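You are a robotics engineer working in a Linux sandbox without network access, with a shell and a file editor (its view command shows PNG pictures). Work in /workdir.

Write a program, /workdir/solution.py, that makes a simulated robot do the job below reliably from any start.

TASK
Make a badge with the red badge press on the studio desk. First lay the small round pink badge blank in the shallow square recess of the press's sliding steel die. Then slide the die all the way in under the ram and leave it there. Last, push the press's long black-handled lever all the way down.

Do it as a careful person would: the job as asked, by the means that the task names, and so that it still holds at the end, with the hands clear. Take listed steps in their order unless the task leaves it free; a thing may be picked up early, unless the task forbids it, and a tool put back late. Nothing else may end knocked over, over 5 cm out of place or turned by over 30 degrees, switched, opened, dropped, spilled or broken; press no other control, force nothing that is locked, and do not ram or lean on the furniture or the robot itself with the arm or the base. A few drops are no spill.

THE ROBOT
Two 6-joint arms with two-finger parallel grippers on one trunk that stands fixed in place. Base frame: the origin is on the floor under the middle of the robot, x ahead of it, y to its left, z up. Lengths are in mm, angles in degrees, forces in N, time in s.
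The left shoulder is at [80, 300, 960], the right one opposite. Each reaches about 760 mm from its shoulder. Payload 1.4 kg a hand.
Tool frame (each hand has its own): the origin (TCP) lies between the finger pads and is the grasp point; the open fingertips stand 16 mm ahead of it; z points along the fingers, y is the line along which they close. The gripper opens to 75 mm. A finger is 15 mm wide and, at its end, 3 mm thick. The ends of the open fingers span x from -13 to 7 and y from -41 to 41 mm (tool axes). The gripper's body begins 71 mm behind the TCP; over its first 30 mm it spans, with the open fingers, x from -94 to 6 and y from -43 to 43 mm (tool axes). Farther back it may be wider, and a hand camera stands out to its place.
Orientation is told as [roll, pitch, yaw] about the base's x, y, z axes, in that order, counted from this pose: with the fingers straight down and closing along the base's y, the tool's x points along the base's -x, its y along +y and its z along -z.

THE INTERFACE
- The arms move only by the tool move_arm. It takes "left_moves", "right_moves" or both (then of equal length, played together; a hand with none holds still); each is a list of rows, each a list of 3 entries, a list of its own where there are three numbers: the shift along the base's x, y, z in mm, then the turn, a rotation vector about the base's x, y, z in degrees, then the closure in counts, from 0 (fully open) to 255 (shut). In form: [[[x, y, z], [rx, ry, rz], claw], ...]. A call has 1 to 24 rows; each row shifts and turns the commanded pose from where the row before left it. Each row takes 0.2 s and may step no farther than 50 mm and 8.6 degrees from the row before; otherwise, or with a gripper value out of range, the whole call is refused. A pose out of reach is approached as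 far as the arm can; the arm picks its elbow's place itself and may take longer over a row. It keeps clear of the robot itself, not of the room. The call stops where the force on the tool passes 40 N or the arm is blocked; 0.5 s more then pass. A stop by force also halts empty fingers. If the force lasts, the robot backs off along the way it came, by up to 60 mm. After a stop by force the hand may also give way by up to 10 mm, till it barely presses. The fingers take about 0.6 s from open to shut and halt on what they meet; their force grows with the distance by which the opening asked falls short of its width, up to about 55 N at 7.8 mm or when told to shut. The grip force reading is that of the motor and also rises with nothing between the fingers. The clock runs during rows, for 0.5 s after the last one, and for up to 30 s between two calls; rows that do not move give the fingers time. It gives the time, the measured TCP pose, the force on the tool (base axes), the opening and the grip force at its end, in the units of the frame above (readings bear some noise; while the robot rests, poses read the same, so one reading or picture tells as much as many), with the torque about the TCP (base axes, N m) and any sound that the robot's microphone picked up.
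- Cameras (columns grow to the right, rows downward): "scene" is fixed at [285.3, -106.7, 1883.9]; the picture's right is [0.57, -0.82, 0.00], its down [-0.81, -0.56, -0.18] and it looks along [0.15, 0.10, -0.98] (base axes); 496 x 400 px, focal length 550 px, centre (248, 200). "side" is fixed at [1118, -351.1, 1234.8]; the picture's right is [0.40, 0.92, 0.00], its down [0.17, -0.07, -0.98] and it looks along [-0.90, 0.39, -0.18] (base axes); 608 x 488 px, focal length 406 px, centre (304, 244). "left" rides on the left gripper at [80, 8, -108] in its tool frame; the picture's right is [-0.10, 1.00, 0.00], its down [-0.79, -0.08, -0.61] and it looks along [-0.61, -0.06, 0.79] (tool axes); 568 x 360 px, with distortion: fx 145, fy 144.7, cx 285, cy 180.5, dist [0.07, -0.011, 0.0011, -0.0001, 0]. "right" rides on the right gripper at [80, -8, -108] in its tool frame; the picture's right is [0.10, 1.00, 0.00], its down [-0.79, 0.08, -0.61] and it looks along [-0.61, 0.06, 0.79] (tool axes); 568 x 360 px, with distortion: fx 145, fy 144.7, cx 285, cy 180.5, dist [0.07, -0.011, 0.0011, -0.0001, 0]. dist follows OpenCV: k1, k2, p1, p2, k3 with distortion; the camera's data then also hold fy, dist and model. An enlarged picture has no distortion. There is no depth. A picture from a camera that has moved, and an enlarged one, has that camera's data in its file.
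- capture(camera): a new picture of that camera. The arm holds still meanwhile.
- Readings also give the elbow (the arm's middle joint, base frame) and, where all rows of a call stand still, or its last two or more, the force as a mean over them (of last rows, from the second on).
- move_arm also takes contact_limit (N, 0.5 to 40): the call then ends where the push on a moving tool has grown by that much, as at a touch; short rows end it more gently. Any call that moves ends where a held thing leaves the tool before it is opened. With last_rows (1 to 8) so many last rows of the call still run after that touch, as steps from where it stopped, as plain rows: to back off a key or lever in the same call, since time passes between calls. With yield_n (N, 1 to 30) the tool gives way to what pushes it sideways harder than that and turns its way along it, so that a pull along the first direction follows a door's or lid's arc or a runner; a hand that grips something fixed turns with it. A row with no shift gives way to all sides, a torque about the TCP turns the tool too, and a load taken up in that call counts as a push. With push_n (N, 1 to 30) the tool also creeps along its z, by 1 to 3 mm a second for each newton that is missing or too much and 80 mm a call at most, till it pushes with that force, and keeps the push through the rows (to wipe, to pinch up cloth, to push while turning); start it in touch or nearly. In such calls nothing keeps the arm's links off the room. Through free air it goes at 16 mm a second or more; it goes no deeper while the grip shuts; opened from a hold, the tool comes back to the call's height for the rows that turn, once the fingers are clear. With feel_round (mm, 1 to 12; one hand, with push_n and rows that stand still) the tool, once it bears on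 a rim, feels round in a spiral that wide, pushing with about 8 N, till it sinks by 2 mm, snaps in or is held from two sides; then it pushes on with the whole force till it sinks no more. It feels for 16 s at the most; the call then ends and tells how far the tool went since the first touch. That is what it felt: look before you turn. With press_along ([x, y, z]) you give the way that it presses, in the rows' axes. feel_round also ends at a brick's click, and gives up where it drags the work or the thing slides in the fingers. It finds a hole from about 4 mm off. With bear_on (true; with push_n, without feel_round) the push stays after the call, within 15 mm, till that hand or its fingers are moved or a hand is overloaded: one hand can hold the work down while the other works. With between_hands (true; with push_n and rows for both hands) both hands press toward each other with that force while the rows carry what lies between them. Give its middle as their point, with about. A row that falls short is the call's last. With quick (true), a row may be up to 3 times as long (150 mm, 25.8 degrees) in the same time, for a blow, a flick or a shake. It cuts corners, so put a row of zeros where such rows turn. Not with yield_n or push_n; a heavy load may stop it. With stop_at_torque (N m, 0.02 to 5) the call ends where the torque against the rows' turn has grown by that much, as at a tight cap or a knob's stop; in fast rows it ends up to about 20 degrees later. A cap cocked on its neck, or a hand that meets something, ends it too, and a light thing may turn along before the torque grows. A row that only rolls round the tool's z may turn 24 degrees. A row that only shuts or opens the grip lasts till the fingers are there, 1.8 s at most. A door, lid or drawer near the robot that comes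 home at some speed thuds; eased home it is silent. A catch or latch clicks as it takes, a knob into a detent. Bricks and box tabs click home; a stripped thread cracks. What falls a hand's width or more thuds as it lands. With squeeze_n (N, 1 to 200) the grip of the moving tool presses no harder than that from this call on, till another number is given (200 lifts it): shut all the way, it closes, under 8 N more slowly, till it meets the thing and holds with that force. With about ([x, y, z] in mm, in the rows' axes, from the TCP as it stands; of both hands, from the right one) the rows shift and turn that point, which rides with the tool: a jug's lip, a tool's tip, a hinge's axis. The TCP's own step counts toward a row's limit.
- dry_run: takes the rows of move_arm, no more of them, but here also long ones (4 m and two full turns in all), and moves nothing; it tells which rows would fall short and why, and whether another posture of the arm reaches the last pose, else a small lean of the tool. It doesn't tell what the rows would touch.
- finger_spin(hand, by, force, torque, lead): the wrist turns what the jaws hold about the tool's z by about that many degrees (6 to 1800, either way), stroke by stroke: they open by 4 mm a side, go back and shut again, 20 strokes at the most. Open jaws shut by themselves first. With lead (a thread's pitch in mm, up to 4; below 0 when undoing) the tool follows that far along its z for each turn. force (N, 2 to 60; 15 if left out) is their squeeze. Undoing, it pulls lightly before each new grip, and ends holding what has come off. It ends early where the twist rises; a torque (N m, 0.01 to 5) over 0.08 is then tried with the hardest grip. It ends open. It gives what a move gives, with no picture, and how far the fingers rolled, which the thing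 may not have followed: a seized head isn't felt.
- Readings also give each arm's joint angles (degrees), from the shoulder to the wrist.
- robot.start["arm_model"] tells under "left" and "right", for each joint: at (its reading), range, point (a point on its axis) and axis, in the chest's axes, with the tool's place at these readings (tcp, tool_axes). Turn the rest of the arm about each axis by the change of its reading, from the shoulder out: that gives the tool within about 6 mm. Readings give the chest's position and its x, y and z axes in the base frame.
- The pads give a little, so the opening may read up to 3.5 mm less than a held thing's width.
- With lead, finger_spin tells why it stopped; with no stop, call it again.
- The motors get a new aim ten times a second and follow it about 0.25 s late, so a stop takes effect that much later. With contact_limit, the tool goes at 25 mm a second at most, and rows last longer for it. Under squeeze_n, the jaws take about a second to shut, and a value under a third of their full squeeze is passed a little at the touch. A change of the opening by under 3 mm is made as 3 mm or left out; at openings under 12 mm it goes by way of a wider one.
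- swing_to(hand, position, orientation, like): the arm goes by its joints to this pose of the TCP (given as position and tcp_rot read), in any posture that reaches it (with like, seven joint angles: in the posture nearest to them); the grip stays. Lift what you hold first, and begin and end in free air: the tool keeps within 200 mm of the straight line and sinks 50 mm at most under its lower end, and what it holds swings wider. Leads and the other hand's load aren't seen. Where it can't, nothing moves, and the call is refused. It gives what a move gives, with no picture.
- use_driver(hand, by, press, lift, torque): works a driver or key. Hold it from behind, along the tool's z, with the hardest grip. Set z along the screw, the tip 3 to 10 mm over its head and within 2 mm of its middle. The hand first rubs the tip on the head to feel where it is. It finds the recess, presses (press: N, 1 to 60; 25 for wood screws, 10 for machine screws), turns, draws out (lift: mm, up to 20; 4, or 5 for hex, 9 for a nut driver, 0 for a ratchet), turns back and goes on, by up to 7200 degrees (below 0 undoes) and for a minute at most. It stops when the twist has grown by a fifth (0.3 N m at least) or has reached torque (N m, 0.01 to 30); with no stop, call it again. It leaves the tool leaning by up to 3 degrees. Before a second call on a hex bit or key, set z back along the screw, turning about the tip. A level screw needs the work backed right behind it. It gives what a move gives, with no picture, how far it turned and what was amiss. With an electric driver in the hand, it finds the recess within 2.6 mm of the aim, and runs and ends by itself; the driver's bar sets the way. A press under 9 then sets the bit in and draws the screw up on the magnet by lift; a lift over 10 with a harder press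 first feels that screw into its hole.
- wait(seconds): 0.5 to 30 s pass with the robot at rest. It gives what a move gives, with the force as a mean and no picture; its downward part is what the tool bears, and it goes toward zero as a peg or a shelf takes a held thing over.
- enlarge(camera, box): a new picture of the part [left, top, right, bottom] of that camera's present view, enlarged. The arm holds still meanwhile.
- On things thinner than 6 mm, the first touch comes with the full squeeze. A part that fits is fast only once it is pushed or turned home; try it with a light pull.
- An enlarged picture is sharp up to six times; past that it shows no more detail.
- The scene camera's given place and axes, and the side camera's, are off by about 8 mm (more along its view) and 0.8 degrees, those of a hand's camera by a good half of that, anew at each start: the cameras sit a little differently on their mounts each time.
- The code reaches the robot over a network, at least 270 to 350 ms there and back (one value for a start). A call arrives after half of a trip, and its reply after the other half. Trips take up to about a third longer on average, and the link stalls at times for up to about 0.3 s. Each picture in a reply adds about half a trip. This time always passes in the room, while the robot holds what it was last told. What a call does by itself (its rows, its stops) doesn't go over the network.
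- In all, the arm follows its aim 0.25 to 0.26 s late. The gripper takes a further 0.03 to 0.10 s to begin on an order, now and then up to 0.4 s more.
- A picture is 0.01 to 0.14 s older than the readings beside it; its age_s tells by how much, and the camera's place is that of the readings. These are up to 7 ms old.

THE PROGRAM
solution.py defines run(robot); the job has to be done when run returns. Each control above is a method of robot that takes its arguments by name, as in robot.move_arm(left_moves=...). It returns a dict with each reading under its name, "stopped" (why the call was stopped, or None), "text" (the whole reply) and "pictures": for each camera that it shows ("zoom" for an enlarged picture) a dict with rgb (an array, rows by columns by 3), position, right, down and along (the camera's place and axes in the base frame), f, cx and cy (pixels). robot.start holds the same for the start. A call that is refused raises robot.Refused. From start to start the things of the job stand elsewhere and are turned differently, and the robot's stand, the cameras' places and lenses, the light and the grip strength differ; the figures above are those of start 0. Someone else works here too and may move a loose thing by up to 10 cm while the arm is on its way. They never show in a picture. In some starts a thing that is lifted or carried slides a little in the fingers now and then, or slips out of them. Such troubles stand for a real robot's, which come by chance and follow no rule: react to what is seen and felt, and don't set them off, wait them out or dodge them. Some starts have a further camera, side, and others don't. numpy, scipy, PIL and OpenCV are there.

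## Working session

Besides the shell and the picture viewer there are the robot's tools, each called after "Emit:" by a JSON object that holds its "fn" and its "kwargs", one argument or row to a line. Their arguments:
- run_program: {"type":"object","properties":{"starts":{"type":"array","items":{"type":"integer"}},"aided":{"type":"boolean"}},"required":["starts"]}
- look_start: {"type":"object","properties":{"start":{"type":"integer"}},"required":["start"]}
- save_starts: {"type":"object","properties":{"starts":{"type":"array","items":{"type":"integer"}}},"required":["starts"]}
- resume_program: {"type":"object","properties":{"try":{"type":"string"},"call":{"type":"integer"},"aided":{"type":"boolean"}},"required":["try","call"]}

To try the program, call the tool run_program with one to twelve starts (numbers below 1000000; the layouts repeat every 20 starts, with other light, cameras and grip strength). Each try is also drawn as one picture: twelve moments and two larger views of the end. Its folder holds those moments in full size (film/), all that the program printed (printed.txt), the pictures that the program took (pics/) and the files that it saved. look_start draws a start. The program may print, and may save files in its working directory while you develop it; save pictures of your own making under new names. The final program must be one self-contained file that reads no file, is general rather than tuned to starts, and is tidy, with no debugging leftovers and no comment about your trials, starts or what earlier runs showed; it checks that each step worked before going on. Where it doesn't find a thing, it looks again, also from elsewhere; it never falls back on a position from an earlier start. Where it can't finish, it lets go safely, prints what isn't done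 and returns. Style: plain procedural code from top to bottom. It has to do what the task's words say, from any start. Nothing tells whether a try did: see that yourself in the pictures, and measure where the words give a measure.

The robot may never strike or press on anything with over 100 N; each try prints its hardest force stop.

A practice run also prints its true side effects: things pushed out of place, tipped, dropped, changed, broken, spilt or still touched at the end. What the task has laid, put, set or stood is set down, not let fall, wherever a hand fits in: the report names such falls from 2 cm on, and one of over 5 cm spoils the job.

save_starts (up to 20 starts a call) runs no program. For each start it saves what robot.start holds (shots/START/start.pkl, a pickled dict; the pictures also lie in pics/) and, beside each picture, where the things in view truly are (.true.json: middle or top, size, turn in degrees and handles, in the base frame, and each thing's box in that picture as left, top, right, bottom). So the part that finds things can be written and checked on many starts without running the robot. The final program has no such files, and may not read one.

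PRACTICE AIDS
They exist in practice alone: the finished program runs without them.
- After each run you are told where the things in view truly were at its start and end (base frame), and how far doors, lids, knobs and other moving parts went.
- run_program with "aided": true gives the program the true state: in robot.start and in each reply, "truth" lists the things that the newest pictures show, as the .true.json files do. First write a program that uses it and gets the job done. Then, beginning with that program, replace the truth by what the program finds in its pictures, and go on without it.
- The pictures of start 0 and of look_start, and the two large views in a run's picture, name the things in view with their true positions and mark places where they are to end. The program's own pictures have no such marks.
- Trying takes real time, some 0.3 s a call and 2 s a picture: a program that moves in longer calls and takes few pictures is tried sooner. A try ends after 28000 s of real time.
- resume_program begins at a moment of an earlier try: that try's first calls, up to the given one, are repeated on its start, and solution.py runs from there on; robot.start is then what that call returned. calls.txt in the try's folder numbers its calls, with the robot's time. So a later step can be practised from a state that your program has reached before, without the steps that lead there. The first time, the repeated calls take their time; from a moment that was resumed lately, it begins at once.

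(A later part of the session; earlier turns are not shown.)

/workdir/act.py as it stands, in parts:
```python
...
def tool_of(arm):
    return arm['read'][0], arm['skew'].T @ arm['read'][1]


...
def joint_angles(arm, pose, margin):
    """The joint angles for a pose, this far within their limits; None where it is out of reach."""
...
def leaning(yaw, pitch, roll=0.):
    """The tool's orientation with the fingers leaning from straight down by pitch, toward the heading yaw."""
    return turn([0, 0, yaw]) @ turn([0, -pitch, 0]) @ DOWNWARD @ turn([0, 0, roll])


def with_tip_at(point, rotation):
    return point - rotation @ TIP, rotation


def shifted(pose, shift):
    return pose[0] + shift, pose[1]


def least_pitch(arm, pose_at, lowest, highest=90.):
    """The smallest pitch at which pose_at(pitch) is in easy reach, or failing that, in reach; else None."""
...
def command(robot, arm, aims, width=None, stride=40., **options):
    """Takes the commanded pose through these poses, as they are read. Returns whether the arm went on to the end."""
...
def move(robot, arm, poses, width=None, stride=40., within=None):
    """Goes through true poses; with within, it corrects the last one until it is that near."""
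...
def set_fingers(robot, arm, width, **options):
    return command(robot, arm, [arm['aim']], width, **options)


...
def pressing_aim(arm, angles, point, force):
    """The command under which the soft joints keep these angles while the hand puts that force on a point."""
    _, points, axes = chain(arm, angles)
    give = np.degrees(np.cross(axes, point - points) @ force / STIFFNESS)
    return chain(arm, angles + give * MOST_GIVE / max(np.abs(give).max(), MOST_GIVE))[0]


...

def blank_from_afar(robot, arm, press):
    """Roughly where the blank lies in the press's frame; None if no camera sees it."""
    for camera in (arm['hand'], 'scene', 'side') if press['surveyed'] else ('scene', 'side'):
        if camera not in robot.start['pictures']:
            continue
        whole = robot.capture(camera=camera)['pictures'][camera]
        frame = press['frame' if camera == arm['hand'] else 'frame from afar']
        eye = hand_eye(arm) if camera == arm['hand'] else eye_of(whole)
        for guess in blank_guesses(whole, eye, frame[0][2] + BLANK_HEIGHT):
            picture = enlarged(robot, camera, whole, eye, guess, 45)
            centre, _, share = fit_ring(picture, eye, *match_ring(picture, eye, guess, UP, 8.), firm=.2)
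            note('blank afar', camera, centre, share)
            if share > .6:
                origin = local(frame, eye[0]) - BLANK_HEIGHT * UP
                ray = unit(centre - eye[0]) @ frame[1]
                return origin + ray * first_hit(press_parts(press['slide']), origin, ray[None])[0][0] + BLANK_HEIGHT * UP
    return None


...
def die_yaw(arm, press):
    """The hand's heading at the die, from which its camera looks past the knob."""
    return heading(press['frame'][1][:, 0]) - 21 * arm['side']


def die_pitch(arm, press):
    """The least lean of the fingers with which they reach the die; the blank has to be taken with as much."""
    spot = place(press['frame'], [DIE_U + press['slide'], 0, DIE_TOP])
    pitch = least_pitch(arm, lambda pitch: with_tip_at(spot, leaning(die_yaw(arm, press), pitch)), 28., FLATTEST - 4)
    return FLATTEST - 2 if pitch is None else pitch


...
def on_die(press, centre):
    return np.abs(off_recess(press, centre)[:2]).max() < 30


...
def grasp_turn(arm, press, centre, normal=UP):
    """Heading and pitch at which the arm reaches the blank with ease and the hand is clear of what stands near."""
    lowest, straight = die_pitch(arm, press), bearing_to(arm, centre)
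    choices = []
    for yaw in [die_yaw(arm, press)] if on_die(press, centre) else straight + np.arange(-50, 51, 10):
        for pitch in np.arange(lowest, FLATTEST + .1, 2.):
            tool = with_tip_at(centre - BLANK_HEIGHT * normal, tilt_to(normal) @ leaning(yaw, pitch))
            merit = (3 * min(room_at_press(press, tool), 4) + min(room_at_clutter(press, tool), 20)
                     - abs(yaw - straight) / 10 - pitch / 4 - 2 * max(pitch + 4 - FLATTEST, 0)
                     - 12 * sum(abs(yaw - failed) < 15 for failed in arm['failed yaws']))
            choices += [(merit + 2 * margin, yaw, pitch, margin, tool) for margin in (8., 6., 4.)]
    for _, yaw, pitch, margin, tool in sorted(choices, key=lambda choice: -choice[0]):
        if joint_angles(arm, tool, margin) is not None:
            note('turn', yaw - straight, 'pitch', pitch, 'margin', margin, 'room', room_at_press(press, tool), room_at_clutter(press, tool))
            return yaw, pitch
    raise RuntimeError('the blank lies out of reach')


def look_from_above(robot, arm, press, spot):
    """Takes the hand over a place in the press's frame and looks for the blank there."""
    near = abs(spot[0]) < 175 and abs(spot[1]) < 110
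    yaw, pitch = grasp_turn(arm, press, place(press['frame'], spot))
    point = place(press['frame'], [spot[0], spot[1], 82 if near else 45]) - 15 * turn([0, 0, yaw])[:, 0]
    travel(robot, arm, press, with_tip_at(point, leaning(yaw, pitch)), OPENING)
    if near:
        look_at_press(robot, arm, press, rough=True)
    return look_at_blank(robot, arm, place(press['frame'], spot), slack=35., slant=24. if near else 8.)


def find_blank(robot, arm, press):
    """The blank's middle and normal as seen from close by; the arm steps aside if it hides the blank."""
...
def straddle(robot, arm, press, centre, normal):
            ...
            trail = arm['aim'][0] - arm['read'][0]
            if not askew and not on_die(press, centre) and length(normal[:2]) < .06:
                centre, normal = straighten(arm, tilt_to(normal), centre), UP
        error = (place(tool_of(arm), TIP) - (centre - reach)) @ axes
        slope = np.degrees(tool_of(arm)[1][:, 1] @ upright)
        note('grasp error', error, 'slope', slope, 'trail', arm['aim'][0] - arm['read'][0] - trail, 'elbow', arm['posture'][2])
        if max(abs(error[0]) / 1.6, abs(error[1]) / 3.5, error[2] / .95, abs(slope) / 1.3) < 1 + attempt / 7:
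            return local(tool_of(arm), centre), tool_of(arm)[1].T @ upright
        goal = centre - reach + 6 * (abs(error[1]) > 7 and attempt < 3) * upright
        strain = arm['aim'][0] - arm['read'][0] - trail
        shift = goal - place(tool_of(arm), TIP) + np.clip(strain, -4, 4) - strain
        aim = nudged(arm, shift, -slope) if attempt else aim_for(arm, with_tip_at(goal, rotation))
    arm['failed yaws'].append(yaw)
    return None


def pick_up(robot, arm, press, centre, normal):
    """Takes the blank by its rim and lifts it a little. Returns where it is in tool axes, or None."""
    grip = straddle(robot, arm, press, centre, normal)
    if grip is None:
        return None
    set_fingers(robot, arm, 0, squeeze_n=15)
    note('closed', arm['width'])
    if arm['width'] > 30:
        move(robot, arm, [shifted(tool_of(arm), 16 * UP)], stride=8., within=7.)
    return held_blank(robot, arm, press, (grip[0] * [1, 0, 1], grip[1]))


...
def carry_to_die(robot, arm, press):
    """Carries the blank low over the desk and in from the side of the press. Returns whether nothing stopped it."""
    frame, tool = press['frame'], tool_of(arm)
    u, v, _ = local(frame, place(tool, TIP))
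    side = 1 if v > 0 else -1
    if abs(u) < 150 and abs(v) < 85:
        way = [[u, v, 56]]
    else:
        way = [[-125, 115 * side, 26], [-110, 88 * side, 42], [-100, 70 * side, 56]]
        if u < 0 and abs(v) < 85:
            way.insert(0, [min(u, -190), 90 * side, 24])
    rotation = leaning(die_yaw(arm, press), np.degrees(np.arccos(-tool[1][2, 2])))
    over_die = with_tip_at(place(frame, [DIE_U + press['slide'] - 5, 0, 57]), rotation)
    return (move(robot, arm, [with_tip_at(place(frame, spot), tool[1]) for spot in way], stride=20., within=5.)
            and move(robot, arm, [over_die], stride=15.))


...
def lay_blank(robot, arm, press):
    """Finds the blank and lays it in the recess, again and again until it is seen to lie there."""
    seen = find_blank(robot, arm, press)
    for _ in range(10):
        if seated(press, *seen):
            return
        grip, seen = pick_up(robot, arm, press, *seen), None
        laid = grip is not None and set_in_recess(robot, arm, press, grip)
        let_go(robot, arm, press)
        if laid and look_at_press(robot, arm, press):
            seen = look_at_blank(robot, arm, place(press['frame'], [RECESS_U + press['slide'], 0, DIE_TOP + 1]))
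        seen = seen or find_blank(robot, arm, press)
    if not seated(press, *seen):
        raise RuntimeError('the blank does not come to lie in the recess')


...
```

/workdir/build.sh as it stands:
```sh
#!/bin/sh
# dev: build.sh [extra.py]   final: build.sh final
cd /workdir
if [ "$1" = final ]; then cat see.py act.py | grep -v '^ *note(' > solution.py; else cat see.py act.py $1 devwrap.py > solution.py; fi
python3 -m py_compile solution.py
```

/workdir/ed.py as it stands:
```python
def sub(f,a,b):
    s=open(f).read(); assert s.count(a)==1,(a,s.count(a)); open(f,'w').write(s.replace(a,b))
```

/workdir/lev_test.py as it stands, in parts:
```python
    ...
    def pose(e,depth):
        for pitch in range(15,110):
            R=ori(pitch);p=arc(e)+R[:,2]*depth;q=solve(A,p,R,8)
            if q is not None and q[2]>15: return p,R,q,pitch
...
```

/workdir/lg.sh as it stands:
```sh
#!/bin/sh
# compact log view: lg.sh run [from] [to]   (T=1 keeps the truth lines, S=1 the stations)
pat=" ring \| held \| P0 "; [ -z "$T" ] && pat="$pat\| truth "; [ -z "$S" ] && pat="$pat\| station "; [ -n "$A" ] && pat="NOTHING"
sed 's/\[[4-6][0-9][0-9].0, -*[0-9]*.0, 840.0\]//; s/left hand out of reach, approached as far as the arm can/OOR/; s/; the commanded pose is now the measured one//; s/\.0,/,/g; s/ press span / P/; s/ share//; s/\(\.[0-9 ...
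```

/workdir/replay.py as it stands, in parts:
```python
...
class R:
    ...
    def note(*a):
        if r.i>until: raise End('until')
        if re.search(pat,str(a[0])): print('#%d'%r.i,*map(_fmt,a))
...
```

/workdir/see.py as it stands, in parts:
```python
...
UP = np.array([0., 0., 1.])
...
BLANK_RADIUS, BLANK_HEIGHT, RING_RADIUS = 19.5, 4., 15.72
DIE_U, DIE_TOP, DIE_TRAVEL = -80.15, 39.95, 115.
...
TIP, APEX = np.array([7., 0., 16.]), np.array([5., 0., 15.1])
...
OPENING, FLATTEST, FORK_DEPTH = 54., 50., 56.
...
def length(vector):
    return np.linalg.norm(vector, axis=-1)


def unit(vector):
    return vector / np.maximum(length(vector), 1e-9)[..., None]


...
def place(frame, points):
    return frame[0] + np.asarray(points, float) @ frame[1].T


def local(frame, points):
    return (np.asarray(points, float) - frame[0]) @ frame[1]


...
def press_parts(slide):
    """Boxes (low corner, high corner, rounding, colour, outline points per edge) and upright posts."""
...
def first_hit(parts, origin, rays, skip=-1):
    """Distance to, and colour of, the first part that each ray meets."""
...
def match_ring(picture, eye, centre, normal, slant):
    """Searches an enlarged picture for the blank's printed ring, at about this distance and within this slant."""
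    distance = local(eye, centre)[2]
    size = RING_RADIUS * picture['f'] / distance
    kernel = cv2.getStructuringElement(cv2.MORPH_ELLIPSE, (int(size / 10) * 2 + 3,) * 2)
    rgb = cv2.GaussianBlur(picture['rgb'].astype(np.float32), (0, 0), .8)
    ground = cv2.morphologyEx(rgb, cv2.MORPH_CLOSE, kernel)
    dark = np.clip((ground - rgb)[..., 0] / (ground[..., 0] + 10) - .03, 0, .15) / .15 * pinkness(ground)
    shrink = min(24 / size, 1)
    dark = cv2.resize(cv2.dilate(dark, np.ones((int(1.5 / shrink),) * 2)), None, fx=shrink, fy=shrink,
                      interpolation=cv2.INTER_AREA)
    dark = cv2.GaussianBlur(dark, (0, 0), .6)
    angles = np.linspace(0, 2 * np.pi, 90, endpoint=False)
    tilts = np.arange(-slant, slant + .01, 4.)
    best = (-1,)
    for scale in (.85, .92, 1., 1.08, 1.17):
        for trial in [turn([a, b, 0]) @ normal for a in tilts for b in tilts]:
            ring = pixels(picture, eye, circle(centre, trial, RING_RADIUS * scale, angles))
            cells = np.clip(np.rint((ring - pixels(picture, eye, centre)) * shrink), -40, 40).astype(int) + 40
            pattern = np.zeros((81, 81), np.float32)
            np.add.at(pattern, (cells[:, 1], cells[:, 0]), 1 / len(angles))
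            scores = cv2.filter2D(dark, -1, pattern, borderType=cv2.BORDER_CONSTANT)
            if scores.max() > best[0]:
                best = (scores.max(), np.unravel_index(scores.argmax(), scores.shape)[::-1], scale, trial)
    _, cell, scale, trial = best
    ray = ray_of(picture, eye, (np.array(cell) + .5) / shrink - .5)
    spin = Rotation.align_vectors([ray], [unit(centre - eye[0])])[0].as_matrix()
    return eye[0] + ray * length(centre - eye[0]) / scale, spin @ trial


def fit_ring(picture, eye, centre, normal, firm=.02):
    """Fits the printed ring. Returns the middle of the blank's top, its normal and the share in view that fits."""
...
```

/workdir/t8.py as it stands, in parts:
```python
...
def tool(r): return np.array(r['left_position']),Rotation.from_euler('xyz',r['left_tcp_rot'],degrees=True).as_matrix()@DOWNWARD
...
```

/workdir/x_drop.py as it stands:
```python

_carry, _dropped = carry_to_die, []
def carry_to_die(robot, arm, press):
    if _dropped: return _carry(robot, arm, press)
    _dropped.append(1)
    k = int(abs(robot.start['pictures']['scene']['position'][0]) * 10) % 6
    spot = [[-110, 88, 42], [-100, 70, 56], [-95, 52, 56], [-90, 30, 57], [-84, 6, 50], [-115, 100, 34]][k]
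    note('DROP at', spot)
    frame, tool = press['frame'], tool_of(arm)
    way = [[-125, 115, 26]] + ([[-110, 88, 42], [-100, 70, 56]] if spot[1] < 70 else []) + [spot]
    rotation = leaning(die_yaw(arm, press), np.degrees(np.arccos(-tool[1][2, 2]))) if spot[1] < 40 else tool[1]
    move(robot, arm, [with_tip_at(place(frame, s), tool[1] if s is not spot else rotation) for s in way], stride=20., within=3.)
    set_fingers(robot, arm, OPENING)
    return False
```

View /workdir/pics/m.png

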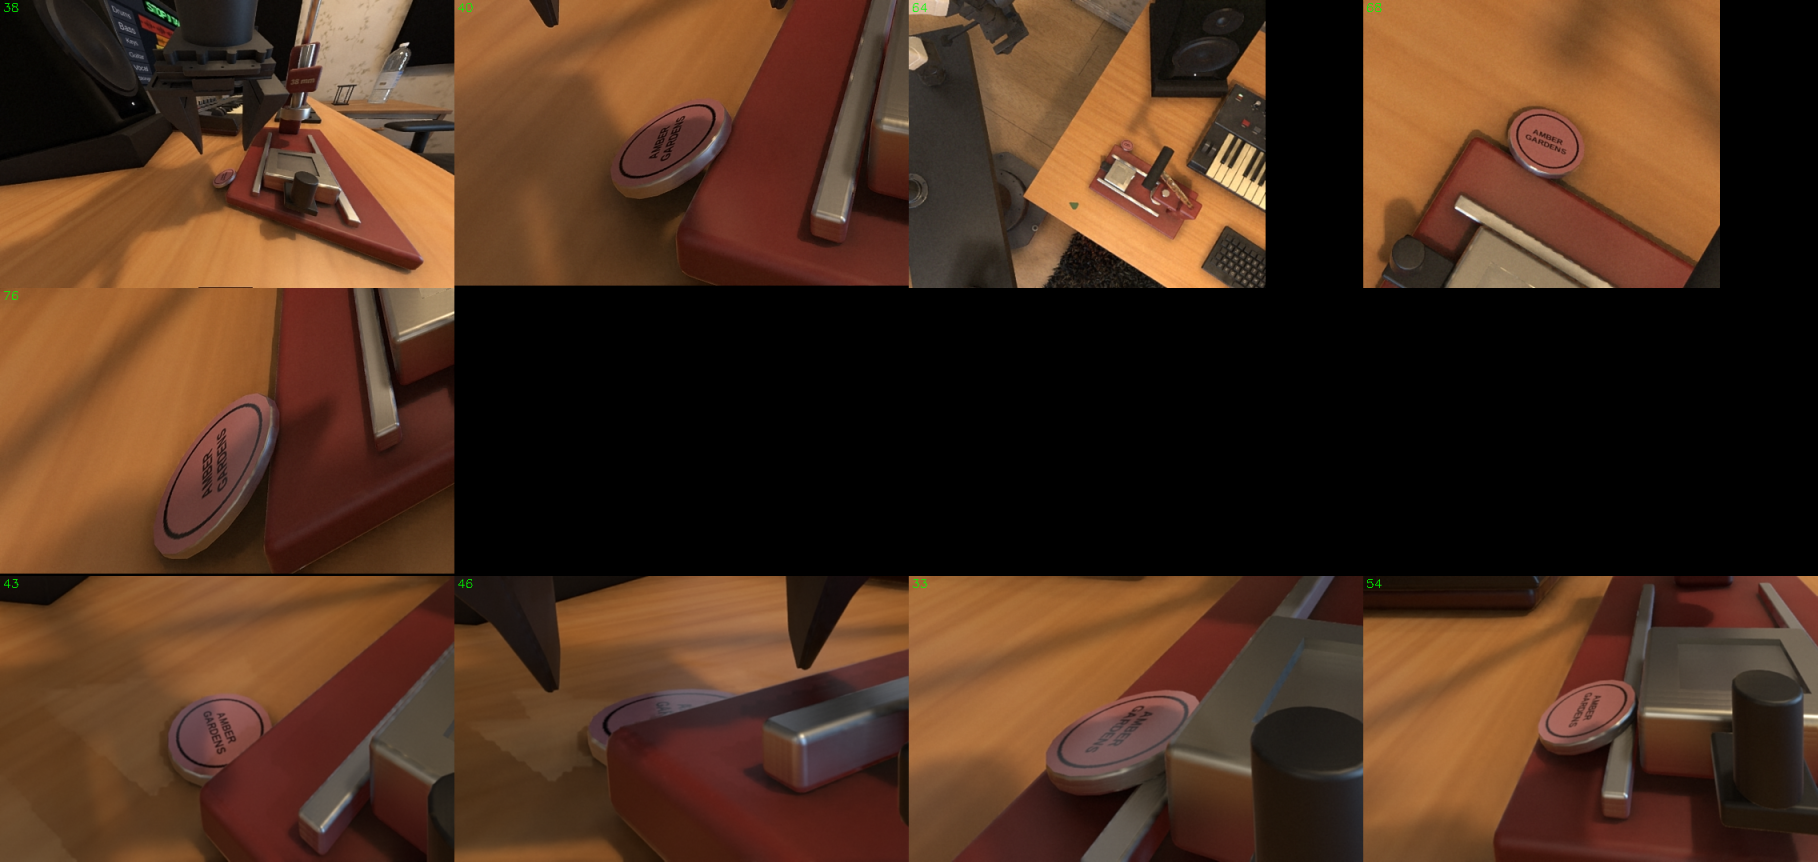

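```bash
cd /workdir && python3 - <<'EOF'
from ed import sub
sub('see.py','tilts = np.arange(-slant, slant + .01, 4.)','tilts = np.linspace(-slant, slant, min(int(slant / 2) + 1, 13))')
sub('act.py','''    """Roughly where the blank lies in the press's frame; None if no camera sees it."""
    for camera''','''    """Roughly where the blank lies in the press's frame; None if no camera sees it."""
    best, spot = .6, None
    for camera''')
sub('act.py','''            centre, _, share = fit_ring(picture, eye, *match_ring(picture, eye, guess, UP, 8.), firm=.2)
            note('blank afar', camera, centre, share)
            if share > .6:
                origin = local(frame, eye[0]) - BLANK_HEIGHT * UP
                ray = unit(centre - eye[0]) @ frame[1]
                return origin + ray * first_hit(press_parts(press['slide']), origin, ray[None])[0][0] + BLANK_HEIGHT * UP
    return None
''','''            slant = 36. if at_press(local(frame, guess)) else 8.
            centre, _, share = fit_ring(picture, eye, *match_ring(picture, eye, guess, UP, slant), firm=.2)
            note('blank afar', camera, centre, share)
            if share > best:
                origin, ray = local(frame, eye[0]) - BLANK_HEIGHT * UP, unit(centre - eye[0]) @ frame[1]
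                far = first_hit(press_parts(press['slide']), origin, ray[None])[0][0]
                best, spot = share, origin + far * ray + BLANK_HEIGHT * UP
            if best > .8:
                return spot
    return spot
''')
sub('act.py','''def blank_from_afar(''','''def at_press(spot):
    """Whether a place in the press's frame is on the base or close to it."""
    return abs(spot[0]) < 175 and abs(spot[1]) < 110


def blank_from_afar(''')
sub('act.py','''    near = abs(spot[0]) < 175 and abs(spot[1]) < 110
    yaw, pitch = grasp_turn(arm, press, place(press['frame'], spot))
''','''    near = at_press(spot)
    yaw, pitch = grasp_turn(arm, press, place(press['frame'], spot))
''')
sub('act.py','slant=24. if near else 8.)','slant=36. if near else 8.)')
sub('act.py','''    for yaw in [die_yaw(arm, press)] if on_die(press, centre) else straight''','''    for yaw in [die_yaw(arm, press)] if at_press(local(press['frame'], centre)) else straight''')
sub('act.py','''        goal = centre - reach + 6 *''','''        if attempt > 2 and error[2] > 7:
            break
        goal = centre - reach + 6 *''')
sub('act.py','''def pick_up(''','''def hemmed_in(press, centre):
    """Whether the blank lies so close to a side of the base or of the die that a finger has no room."""
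    u, v, _ = local(press['frame'], centre)
    return abs(u) < 155 and 36 < abs(v) < 110


def draw_clear(robot, arm, press, centre):
    """Draws the blank sideways onto the open desk, with the shut fingertips pressing lightly on its top."""
    u, v, z = local(press['frame'], centre)
    rotation = leaning(die_yaw(arm, press), die_pitch(arm, press))
    spots = np.linspace([u, v + 2 * np.sign(v), z], [u, 140 * np.sign(v), BLANK_HEIGHT], 8)
    poses = [with_tip_at(point, rotation) for point in place(press['frame'], spots)]
    postures = [joint_angles(arm, pose, 0.) for pose in poses]
    if any(angles is None for angles in postures):
        raise RuntimeError('the blank lies against the press and out of reach')
    move(robot, arm, [shifted(poses[0], 35 * UP), shifted(poses[0], 12 * UP)], 0, 15., within=3.)
    note('draw from', local(press['frame'], place(tool_of(arm), TIP)), 'blank', np.array([u, v, z]))
    arm['aim'] = arm['read']
    aims = [pressing_aim(arm, angles, pose[0], -4 * UP) for angles, pose in zip(postures, poses)]
    command(robot, arm, aims[:1], stride=8.)
    note('draw down', local(press['frame'], place(tool_of(arm), TIP)))
    command(robot, arm, aims[1:], stride=8.)
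    note('draw to', local(press['frame'], place(tool_of(arm), TIP)))
    command(robot, arm, [shifted(arm['aim'], 60 * UP)], stride=15.)
    set_fingers(robot, arm, OPENING)


def pick_up(''')
sub('act.py','''        grip, seen = pick_up(robot, arm, press, *seen), None
''','''        if hemmed_in(press, seen[0]):
            draw_clear(robot, arm, press, seen[0])
            seen = find_blank(robot, arm, press)
            continue
        grip, seen = pick_up(robot, arm, press, *seen), None
''')
sub('act.py','''    if abs(u) < 150 and abs(v) < 85:
        way = [[u, v, 56]]
    else:
        way = [[-125, 115 * side, 26], [-110, 88 * side, 42], [-100, 70 * side, 56]]
        if u < 0 and abs(v) < 85:
            way.insert(0, [min(u, -190), 90 * side, 24])
    rotation = leaning(die_yaw(arm, press), np.degrees(np.arccos(-tool[1][2, 2])))
    over_die = with_tip_at(place(frame, [DIE_U + press['slide'] - 5, 0, 57]), rotation)
    return (move(robot, arm, [with_tip_at(place(frame, spot), tool[1]) for spot in way], stride=20., within=5.)
            and move(robot, arm, [over_die], stride=15.))
''','''    if abs(u) < 150 and abs(v) < 85:
        way = [[u, v, 56]]
    else:
        way = [[-115, 140 * side, 26], [-100, 128 * side, 50]]
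        if u < 0 and abs(v) < 110:
            way.insert(0, [min(u, -190), 120 * side, 24])
    rotation = leaning(die_yaw(arm, press), np.degrees(np.arccos(-tool[1][2, 2])))
    over_die = [[-92, 60 * side, 57]] * (len(way) > 1) + [[DIE_U + press['slide'] - 5, 0, 57]]
    return (move(robot, arm, [with_tip_at(place(frame, spot), tool[1]) for spot in way], stride=20., within=6.)
            and move(robot, arm, [with_tip_at(place(frame, spot), rotation) for spot in over_die], stride=20.))
''')
EOF
./build.sh x_drop.py && echo built
```

```text
built
```

Emit:
{"fn": "run_program", "kwargs": {
  "starts": [205,251,206],
  "aided": true
}}

```text
start 205: the program ran to its end; ended at 226 s after 145 calls; force stops 0; side effects: none; picture: runs/032_start205/film.png
truly, at the start (base frame, mm): badge blank middle [549.0, 150.0, 747.0], turned -34.0 degrees; badge press die cup top [502.0, -78.0, 782.0], turned -135.0 degrees; badge press die middle [499.0, -75.0, 774.0], slid to 0.0 (shut 0.0, open 115.0); badge press lever middle [558.0, -133.0, 1084.0], turned to -0.0 degrees (shut 0.0, open 55.0); plectrum middle [354.0, -126.0, 746.0], turned -135.0 degrees; badge press ram middle [583.0, -159.0, 845.0], slid to 0.0 (shut 0.0, open 29.0); badge press middle [559.0, -134.0, 840.0], turned -135.0 degrees; near monitor speaker middle [799.0, 279.0, 960.0], turned -14.0 degrees; speaker wedge middle [793.0, 254.0, 781.0], turned -14.0 degrees; space bar middle [768.0, -474.0, 764.0], slid to -0.0 (shut 0.0, open 2.0); keyboard pitch wheel middle [752.0, -56.0, 804.0], turned to -0.0 degrees (shut -40.0, open 40.0); keyboard modulation wheel middle [767.0, -71.0, 804.0], turned to -0.0 degrees (shut -40.0, open 40.0); c two key middle [784.0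, -93.0, 798.0], slid to -0.0 (shut 0.0, open 9.0); d two key middle [796.0, -116.0, 798.0], slid to -0.0 (shut 0.0, open 9.0)
truly, at the end (base frame, mm): badge blank middle [583.0, -159.0, 784.0], turned -64.0 degrees; badge press die cup top [583.0, -159.0, 782.0], turned -135.0 degrees; badge press die middle [580.0, -156.0, 774.0], slid to 115.0 (shut 0.0, open 115.0); badge press lever middle [558.0, -134.0, 1084.0], turned to -0.0 degrees (shut 0.0, open 55.0); badge press ram middle [583.0, -159.0, 845.0], slid to 0.0 (shut 0.0, open 29.0); badge press middle [559.0, -134.0, 840.0], turned -135.0 degrees; plectrum middle [354.0, -126.0, 746.0], turned -135.0 degrees; keyboard pitch wheel middle [752.0, -56.0, 804.0], turned to -0.0 degrees (shut -40.0, open 40.0); keyboard modulation wheel middle [767.0, -71.0, 804.0], turned to -0.0 degrees (shut -40.0, open 40.0); c two key middle [784.0, -93.0, 798.0], slid to -0.0 (shut 0.0, open 9.0)
truly, parts that move: badge press die slides from 0 (shut) to 115 (open) mm: 0 at the start, 0 to 115 on the way, 115 at the end; badge press lever turns from 0 (shut) to 55 (open) degrees: -0 at the start, -0 to 51.2 on the way, -0 at the end; badge press ram slides from 0 (shut) to 29 (open) mm: 0 at the start, 0 to 27 on the way, 0 at the end; space bar slides from 0 (shut) to 2 (open) mm: -0 at the start, -0 to -0 on the way, -0 at the end; keyboard pitch wheel turns from -40 (shut) to 40 (open) degrees: -0 at the start, -0 to -0 on the way, -0 at the end; keyboard modulation wheel turns from -40 (shut) to 40 (open) degrees: -0 at the start, -0 to -0 on the way, -0 at the end; c two key slides from 0 (shut) to 9 (open) mm: -0 at the start, -0 to -0 on the way, -0 at the end; d two key slides from 0 (shut) to 9 (open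) mm: -0 at the start, -0 to -0 on the way, -0 at the end
Done: the blank lies in the recess, the die is in and the lever has been all the way down.

start 251: the program ran to its end; ended at 88 s after 56 calls; force stops 0; side effects: badger die was not taken as far as it goes; picture: runs/032_start251/film.png
truly, at the start (base frame, mm): badge blank middle [628.0, 181.0, 747.0], turned 128.0 degrees; badge press die cup top [573.0, -78.0, 782.0], turned -135.0 degrees; badge press die middle [570.0, -75.0, 774.0], slid to 0.0 (shut 0.0, open 115.0); badge press lever middle [628.0, -133.0, 1084.0], turned to -0.0 degrees (shut 0.0, open 55.0); plectrum middle [425.0, -126.0, 746.0], turned -135.0 degrees; badge press ram middle [654.0, -159.0, 845.0], slid to 0.0 (shut 0.0, open 29.0); badge press middle [629.0, -134.0, 840.0], turned -135.0 degrees
truly, at the end (base frame, mm): badge blank middle [603.0, -28.0, 768.0], turned 128.0 degrees; badge press die cup top [573.0, -78.0, 782.0], turned -135.0 degrees; badge press die middle [570.0, -75.0, 774.0], slid to 0.0 (shut 0.0, open 115.0); badge press lever middle [628.0, -133.0, 1084.0], turned to -0.0 degrees (shut 0.0, open 55.0); badge press ram middle [654.0, -159.0, 845.0], slid to 0.0 (shut 0.0, open 29.0); badge press middle [629.0, -134.0, 840.0], turned -135.0 degrees; keyboard pitch wheel middle [822.0, -56.0, 804.0], turned to -0.0 degrees (shut -40.0, open 40.0); plectrum middle [425.0, -126.0, 746.0], turned -135.0 degrees; keyboard modulation wheel middle [837.0, -71.0, 804.0], turned to -0.0 degrees (shut -40.0, open 40.0); c two key middle [855.0, -93.0, 798.0], slid to -0.0 (shut 0.0, open 9.0); d two key middle [867.0, -116.0, 798.0], slid to -0.0 (shut 0.0, open 9.0);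 c sharp two key middle [886.0, -81.0, 804.0], slid to -0.0 (shut 0.0, open 9.0); d sharp two key middle [902.0, -98.0, 804.0], slid to -0.0 (shut 0.0, open 9.0); e two key middle [890.0, -129.0, 798.0], slid to -0.0 (shut 0.0, open 9.0); f two key middle [904.0, -143.0, 798.0], slid to -0.0 (shut 0.0, open 9.0); g two key middle [917.0, -166.0, 798.0], slid to -0.0 (shut 0.0, open 9.0)
truly, parts that move: badge press die slides from 0 (shut) to 115 (open) mm: 0 at the start, 0 to 0 on the way, 0 at the end; badge press lever turns from 0 (shut) to 55 (open) degrees: -0 at the start, -0 to -0 on the way, -0 at the end; badge press ram slides from 0 (shut) to 29 (open) mm: 0 at the start, 0 to 0 on the way, 0 at the end; keyboard pitch wheel turns from -40 (shut) to 40 (open) degrees: -0 at the start, -0 to -0 on the way, -0 at the end; keyboard modulation wheel turns from -40 (shut) to 40 (open) degrees: -0 at the start, -0 to -0 on the way, -0 at the end; c two key slides from 0 (shut) to 9 (open) mm: -0 at the start, -0 to -0 on the way, -0 at the end; d two key slides from 0 (shut) to 9 (open) mm: -0 at the start, -0 to -0 on the way, -0 at the end; c sharp two key slides from 0 (shut) to 9 (open) mm: -0 at the start, -0 to -0 on the way, -0 at the end
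Not done: laying the blank in the recess, sliding the die in, pushing the lever down (the blank lies against the press and out of reach).

start 206: the program ran to its end; ended at 235 s after 146 calls; force stops 0; side effects: none; picture: runs/032_start206/film.png
truly, at the start (base frame, mm): badge blank middle [583.0, 89.0, 747.0], turned -159.0 degrees; badge press die cup top [537.0, -113.0, 782.0], turned -135.0 degrees; badge press die middle [534.0, -110.0, 774.0], slid to 0.0 (shut 0.0, open 115.0); badge press lever middle [593.0, -169.0, 1084.0], turned to -0.0 degrees (shut 0.0, open 55.0); plectrum middle [389.0, -162.0, 746.0], turned -135.0 degrees; badge press ram middle [619.0, -194.0, 845.0], slid to 0.0 (shut 0.0, open 29.0); badge press middle [594.0, -170.0, 840.0], turned -135.0 degrees; near monitor speaker middle [834.0, 244.0, 960.0], turned -14.0 degrees; keyboard pitch wheel middle [787.0, -91.0, 804.0], turned to -0.0 degrees (shut -40.0, open 40.0)
truly, at the end (base frame, mm): badge blank middle [620.0, -194.0, 784.0], turned 164.0 degrees; badge press die cup top [619.0, -195.0, 782.0], turned -135.0 degrees; badge press die middle [616.0, -191.0, 774.0], slid to 115.0 (shut 0.0, open 115.0); badge press lever middle [593.0, -169.0, 1084.0], turned to -0.0 degrees (shut 0.0, open 55.0); badge press ram middle [619.0, -195.0, 845.0], slid to 0.0 (shut 0.0, open 29.0); badge press middle [594.0, -170.0, 840.0], turned -135.0 degrees; plectrum middle [389.0, -162.0, 746.0], turned -135.0 degrees; keyboard pitch wheel middle [787.0, -91.0, 804.0], turned to -0.0 degrees (shut -40.0, open 40.0); keyboard modulation wheel middle [802.0, -106.0, 804.0], turned to -0.0 degrees (shut -40.0, open 40.0); c two key middle [819.0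, -129.0, 798.0], slid to -0.0 (shut 0.0, open 9.0); d two key middle [832.0, -152.0, 798.0], slid to -0.0 (shut 0.0, open 9.0); c sharp two key middle [850.0, -116.0, 804.0], slid to -0.0 (shut 0.0, open 9.0)
truly, parts that move: badge press die slides from 0 (shut) to 115 (open) mm: 0 at the start, 0 to 115 on the way, 115 at the end; badge press lever turns from 0 (shut) to 55 (open) degrees: -0 at the start, -0 to 51.2 on the way, -0 at the end; badge press ram slides from 0 (shut) to 29 (open) mm: 0 at the start, 0 to 27 on the way, 0 at the end; keyboard pitch wheel turns from -40 (shut) to 40 (open) degrees: -0 at the start, -0 to -0 on the way, -0 at the end; keyboard modulation wheel turns from -40 (shut) to 40 (open) degrees: -0 at the start, -0 to -0 on the way, -0 at the end; c two key slides from 0 (shut) to 9 (open) mm: -0 at the start, -0 to -0 on the way, -0 at the end; d two key slides from 0 (shut) to 9 (open) mm: -0 at the start, -0 to -0 on the way, -0 at the end; c sharp two key slides from 0 (shut) to 9 (open) mm: -0 at the start, -0 to -0 on the way, -0 at the end
Done: the blank lies in the recess, the die is in and the lever has been all the way down.
```

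```bash
cd /workdir && for s in 205 206 251; do echo == $s; n=$(grep DROP runs/032_start$s/out.txt | cut -d' ' -f1 | tr -d '#'); T=1 ./lg.sh 032_start$s $n $((n+36)); done
```

```text
== 205
#35 DROP at [-110, 88, 42]
#36   truth 53.9 [547, 2, 805.0] 1 0.0 -0.0 
#37   truth 55.0 [543, 3, 789.0] 1 0.0 -0.0 
#38   truth 56.2 [550, 10, 747.0] 0 0.0 -0.0 
#42 blank afar left [551.8 2.4 753.8] 1.00
#42 turn -35.4 pitch 46.0 margin 8.0 room -5.2 92.57
#43 travel [-129.2 107.8 98.1] miss [1.0 -4.3 6.3] elbow 80.50
#45 seat [-28.6 96.3 -36.4] tilt 0.02
#48 draw from [-108.9 98.7 14.8] blank [-108.7 96.3 4.4]
#49 draw down [-115.2 96.0 1.8]
#50   truth 75.5 [571, 22, 747.0] 0 0.0 -0.0 
#50 draw to [-110.7 125.3 1.3]
#51   truth 77.3 [567, 28, 747.0] 0 0.0 -0.0 
#54 blank afar left [568.9 21.9 752.4] 1.00
#54 turn 0.0 pitch 30.0 margin 8.0 room 11.3 81.44
#57 travel [-127.9 116.9 62.3] miss [-0.8 -0.0 -1.0] elbow 66.20
#58 seat [-27.3 121.0 -37.7] tilt 0.76
#58 turn 0.0 pitch 30.0 margin 8.0 room 10.4 83.76
#61 grasp error [0.9 -7.7 7.2] slope -0.7 trail [0.0 0.0 0.0] elbow 59.00
#63 grasp error [1.5 0.2 5.6] slope -0.3 trail [-1.7 0.0 0.2] elbow 60.60
#65 grasp error [1.1 0.7 2.5] slope 0.3 trail [-3.0 0.1 -2.2] elbow 60.50
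#67 grasp error [-0.6 0.6 -0.1] slope -0.0 trail [-2.6 -0.8 -1.8] elbow 60.80
#68   truth 103.5 [568, 30, 747.0] 0 0.0 -0.0 
#68 closed 37.80
#69   truth 104.9 [563, 32, 748.0] 1 0.0 -0.0 
#70   truth 106.3 [565, 31, 758.0] 0 0.0 -0.0 
== 206
#37 DROP at [-115, 100, 34]
#38   truth 57.6 [588, -19, 800.0] 3 0.0 -0.0 
#39   truth 58.9 [580, -16, 775.0] 1 0.0 -0.0 
#40   truth 60.0 [580, -17, 776.0] 1 0.0 -0.0 
#41   truth 61.1 [580, -19, 775.0] 1 0.0 -0.0 
#42   truth 62.5 [579, -16, 747.0] 0 0.0 -0.0 
#46 blank afar left [580.2 -24.9 757.5] 1.00
#46 turn -33.4 pitch 46.0 margin 8.0 room -5.2 96.19
#48 travel [-135.1 110.0 98.1] miss [0.5 -0.7 4.6] elbow 63.90
#50 seat [-39.4 98.9 -36.6] tilt 0.05
#51 draw from [-120.1 101.5 15.2] blank [-119.5 98.9 4.3]
#52   truth 78.9 [580, -16, 747.0] 0 0.0 -0.0 
#52 draw down [-124.4 101.3 1.3]
#53   truth 81.2 [596, -10, 747.0] 0 0.0 -0.0 
#53 draw to [-118.7 122.2 1.1]
#54   truth 83.1 [588, 5, 747.0] 0 0.0 -0.0 
#57 blank afar left [589.7 -1.7 755.0] 1.00
#57 turn 0.0 pitch 42.0 margin 8.0 room 9.4 87.78
#60 travel [-148.3 115.6 61.5] miss [-1.7 0.5 -3.1] elbow 78.70
#61 seat [-47.3 122.1 -37.0] tilt 0.07
#61 turn 0.0 pitch 42.0 margin 8.0 room 10.6 86.47
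#64 grasp error [3.7 -1.4 7.4] slope -0.0 trail [0.0 0.0 0.0] elbow 72.10
#66 grasp error [0.3 -0.0 1.6] slope -0.2 trail [-0.2 -0.0 -1.4] elbow 73.10
#68 grasp error [-0.3 -0.6 -0.6] slope 0.1 trail [0.2 0.2 -0.5] elbow 73.00
#69   truth 106.7 [588, 6, 747.0] 0 0.0 -0.0 
#69 closed 37.40
#70   truth 108.2 [587, 7, 747.0] 1 0.0 -0.0 
#71   truth 109.6 [584, 9, 757.0] 2 0.0 -0.0 
#73   truth 111.9 [621, -8, 816.0] 0 0.0 -0.0 
== 251
#42 DROP at [-95, 52, 56]
#43   truth 68.3 [604, -33, 818.0] 1 0.0 -0.0 
#44   truth 69.4 [598, -34, 801.0] 1 0.0 -0.0 
#45   truth 71.0 [603, -28, 768.0] 15 0.0 -0.0 
#49 blank afar left [691.2 -57.2 725.3] 0.39
#50 blank afar left [608.0 -31.3 771.2] 1.00
#50 turn -35.8 pitch 48.0 margin 4.0 room -2.6 78.63
#52 travel [-104.7 75.1 97.9] miss [1.7 0.5 2.7] elbow 34.90
#54 seat [-13.3 57.2 -15.5] tilt 14.57
```

```bash
cd /workdir && python3 - <<'EOF'
from ed import sub
sub('act.py','''[die_yaw(arm, press)] if at_press(local(press['frame'], centre)) else straight''','''[die_yaw(arm, press)] if on_die(press, centre) else straight''')
sub('act.py','''    rotation = leaning(die_yaw(arm, press), die_pitch(arm, press))
    spots = np.linspace([u, v + 2 * np.sign(v), z], [u, 140 * np.sign(v), BLANK_HEIGHT], 8)
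    poses = [with_tip_at(point, rotation) for point in place(press['frame'], spots)]
    postures = [joint_angles(arm, pose, 0.) for pose in poses]
    if any(angles is None for angles in postures):
        raise RuntimeError('the blank lies against the press and out of reach')
''','''    points = place(press['frame'], np.linspace([u + 3, v + 2 * np.sign(v), z], [u - 20, 145 * np.sign(v), BLANK_HEIGHT], 8))
    yaw, farthest = die_yaw(arm, press) + 15 * arm['side'], max(points, key=lambda point: length(point - arm['points'][0]))
    pitch = least_pitch(arm, lambda pitch: with_tip_at(farthest, leaning(yaw, pitch)), 28., 60.)
    if pitch is None:
        raise RuntimeError('the blank lies against the press and out of reach')
    poses = [with_tip_at(point, leaning(yaw, pitch)) for point in points]
''')
sub('act.py','''    aims = [pressing_aim(arm, angles, pose[0], -4 * UP) for angles, pose in zip(postures, poses)]
''','''    aims = [pressing_aim(arm, joint_angles(arm, pose, 0.), pose[0], -4 * UP) for pose in poses]
''')
EOF
./build.sh x_drop.py && echo built
```

```text
built
```

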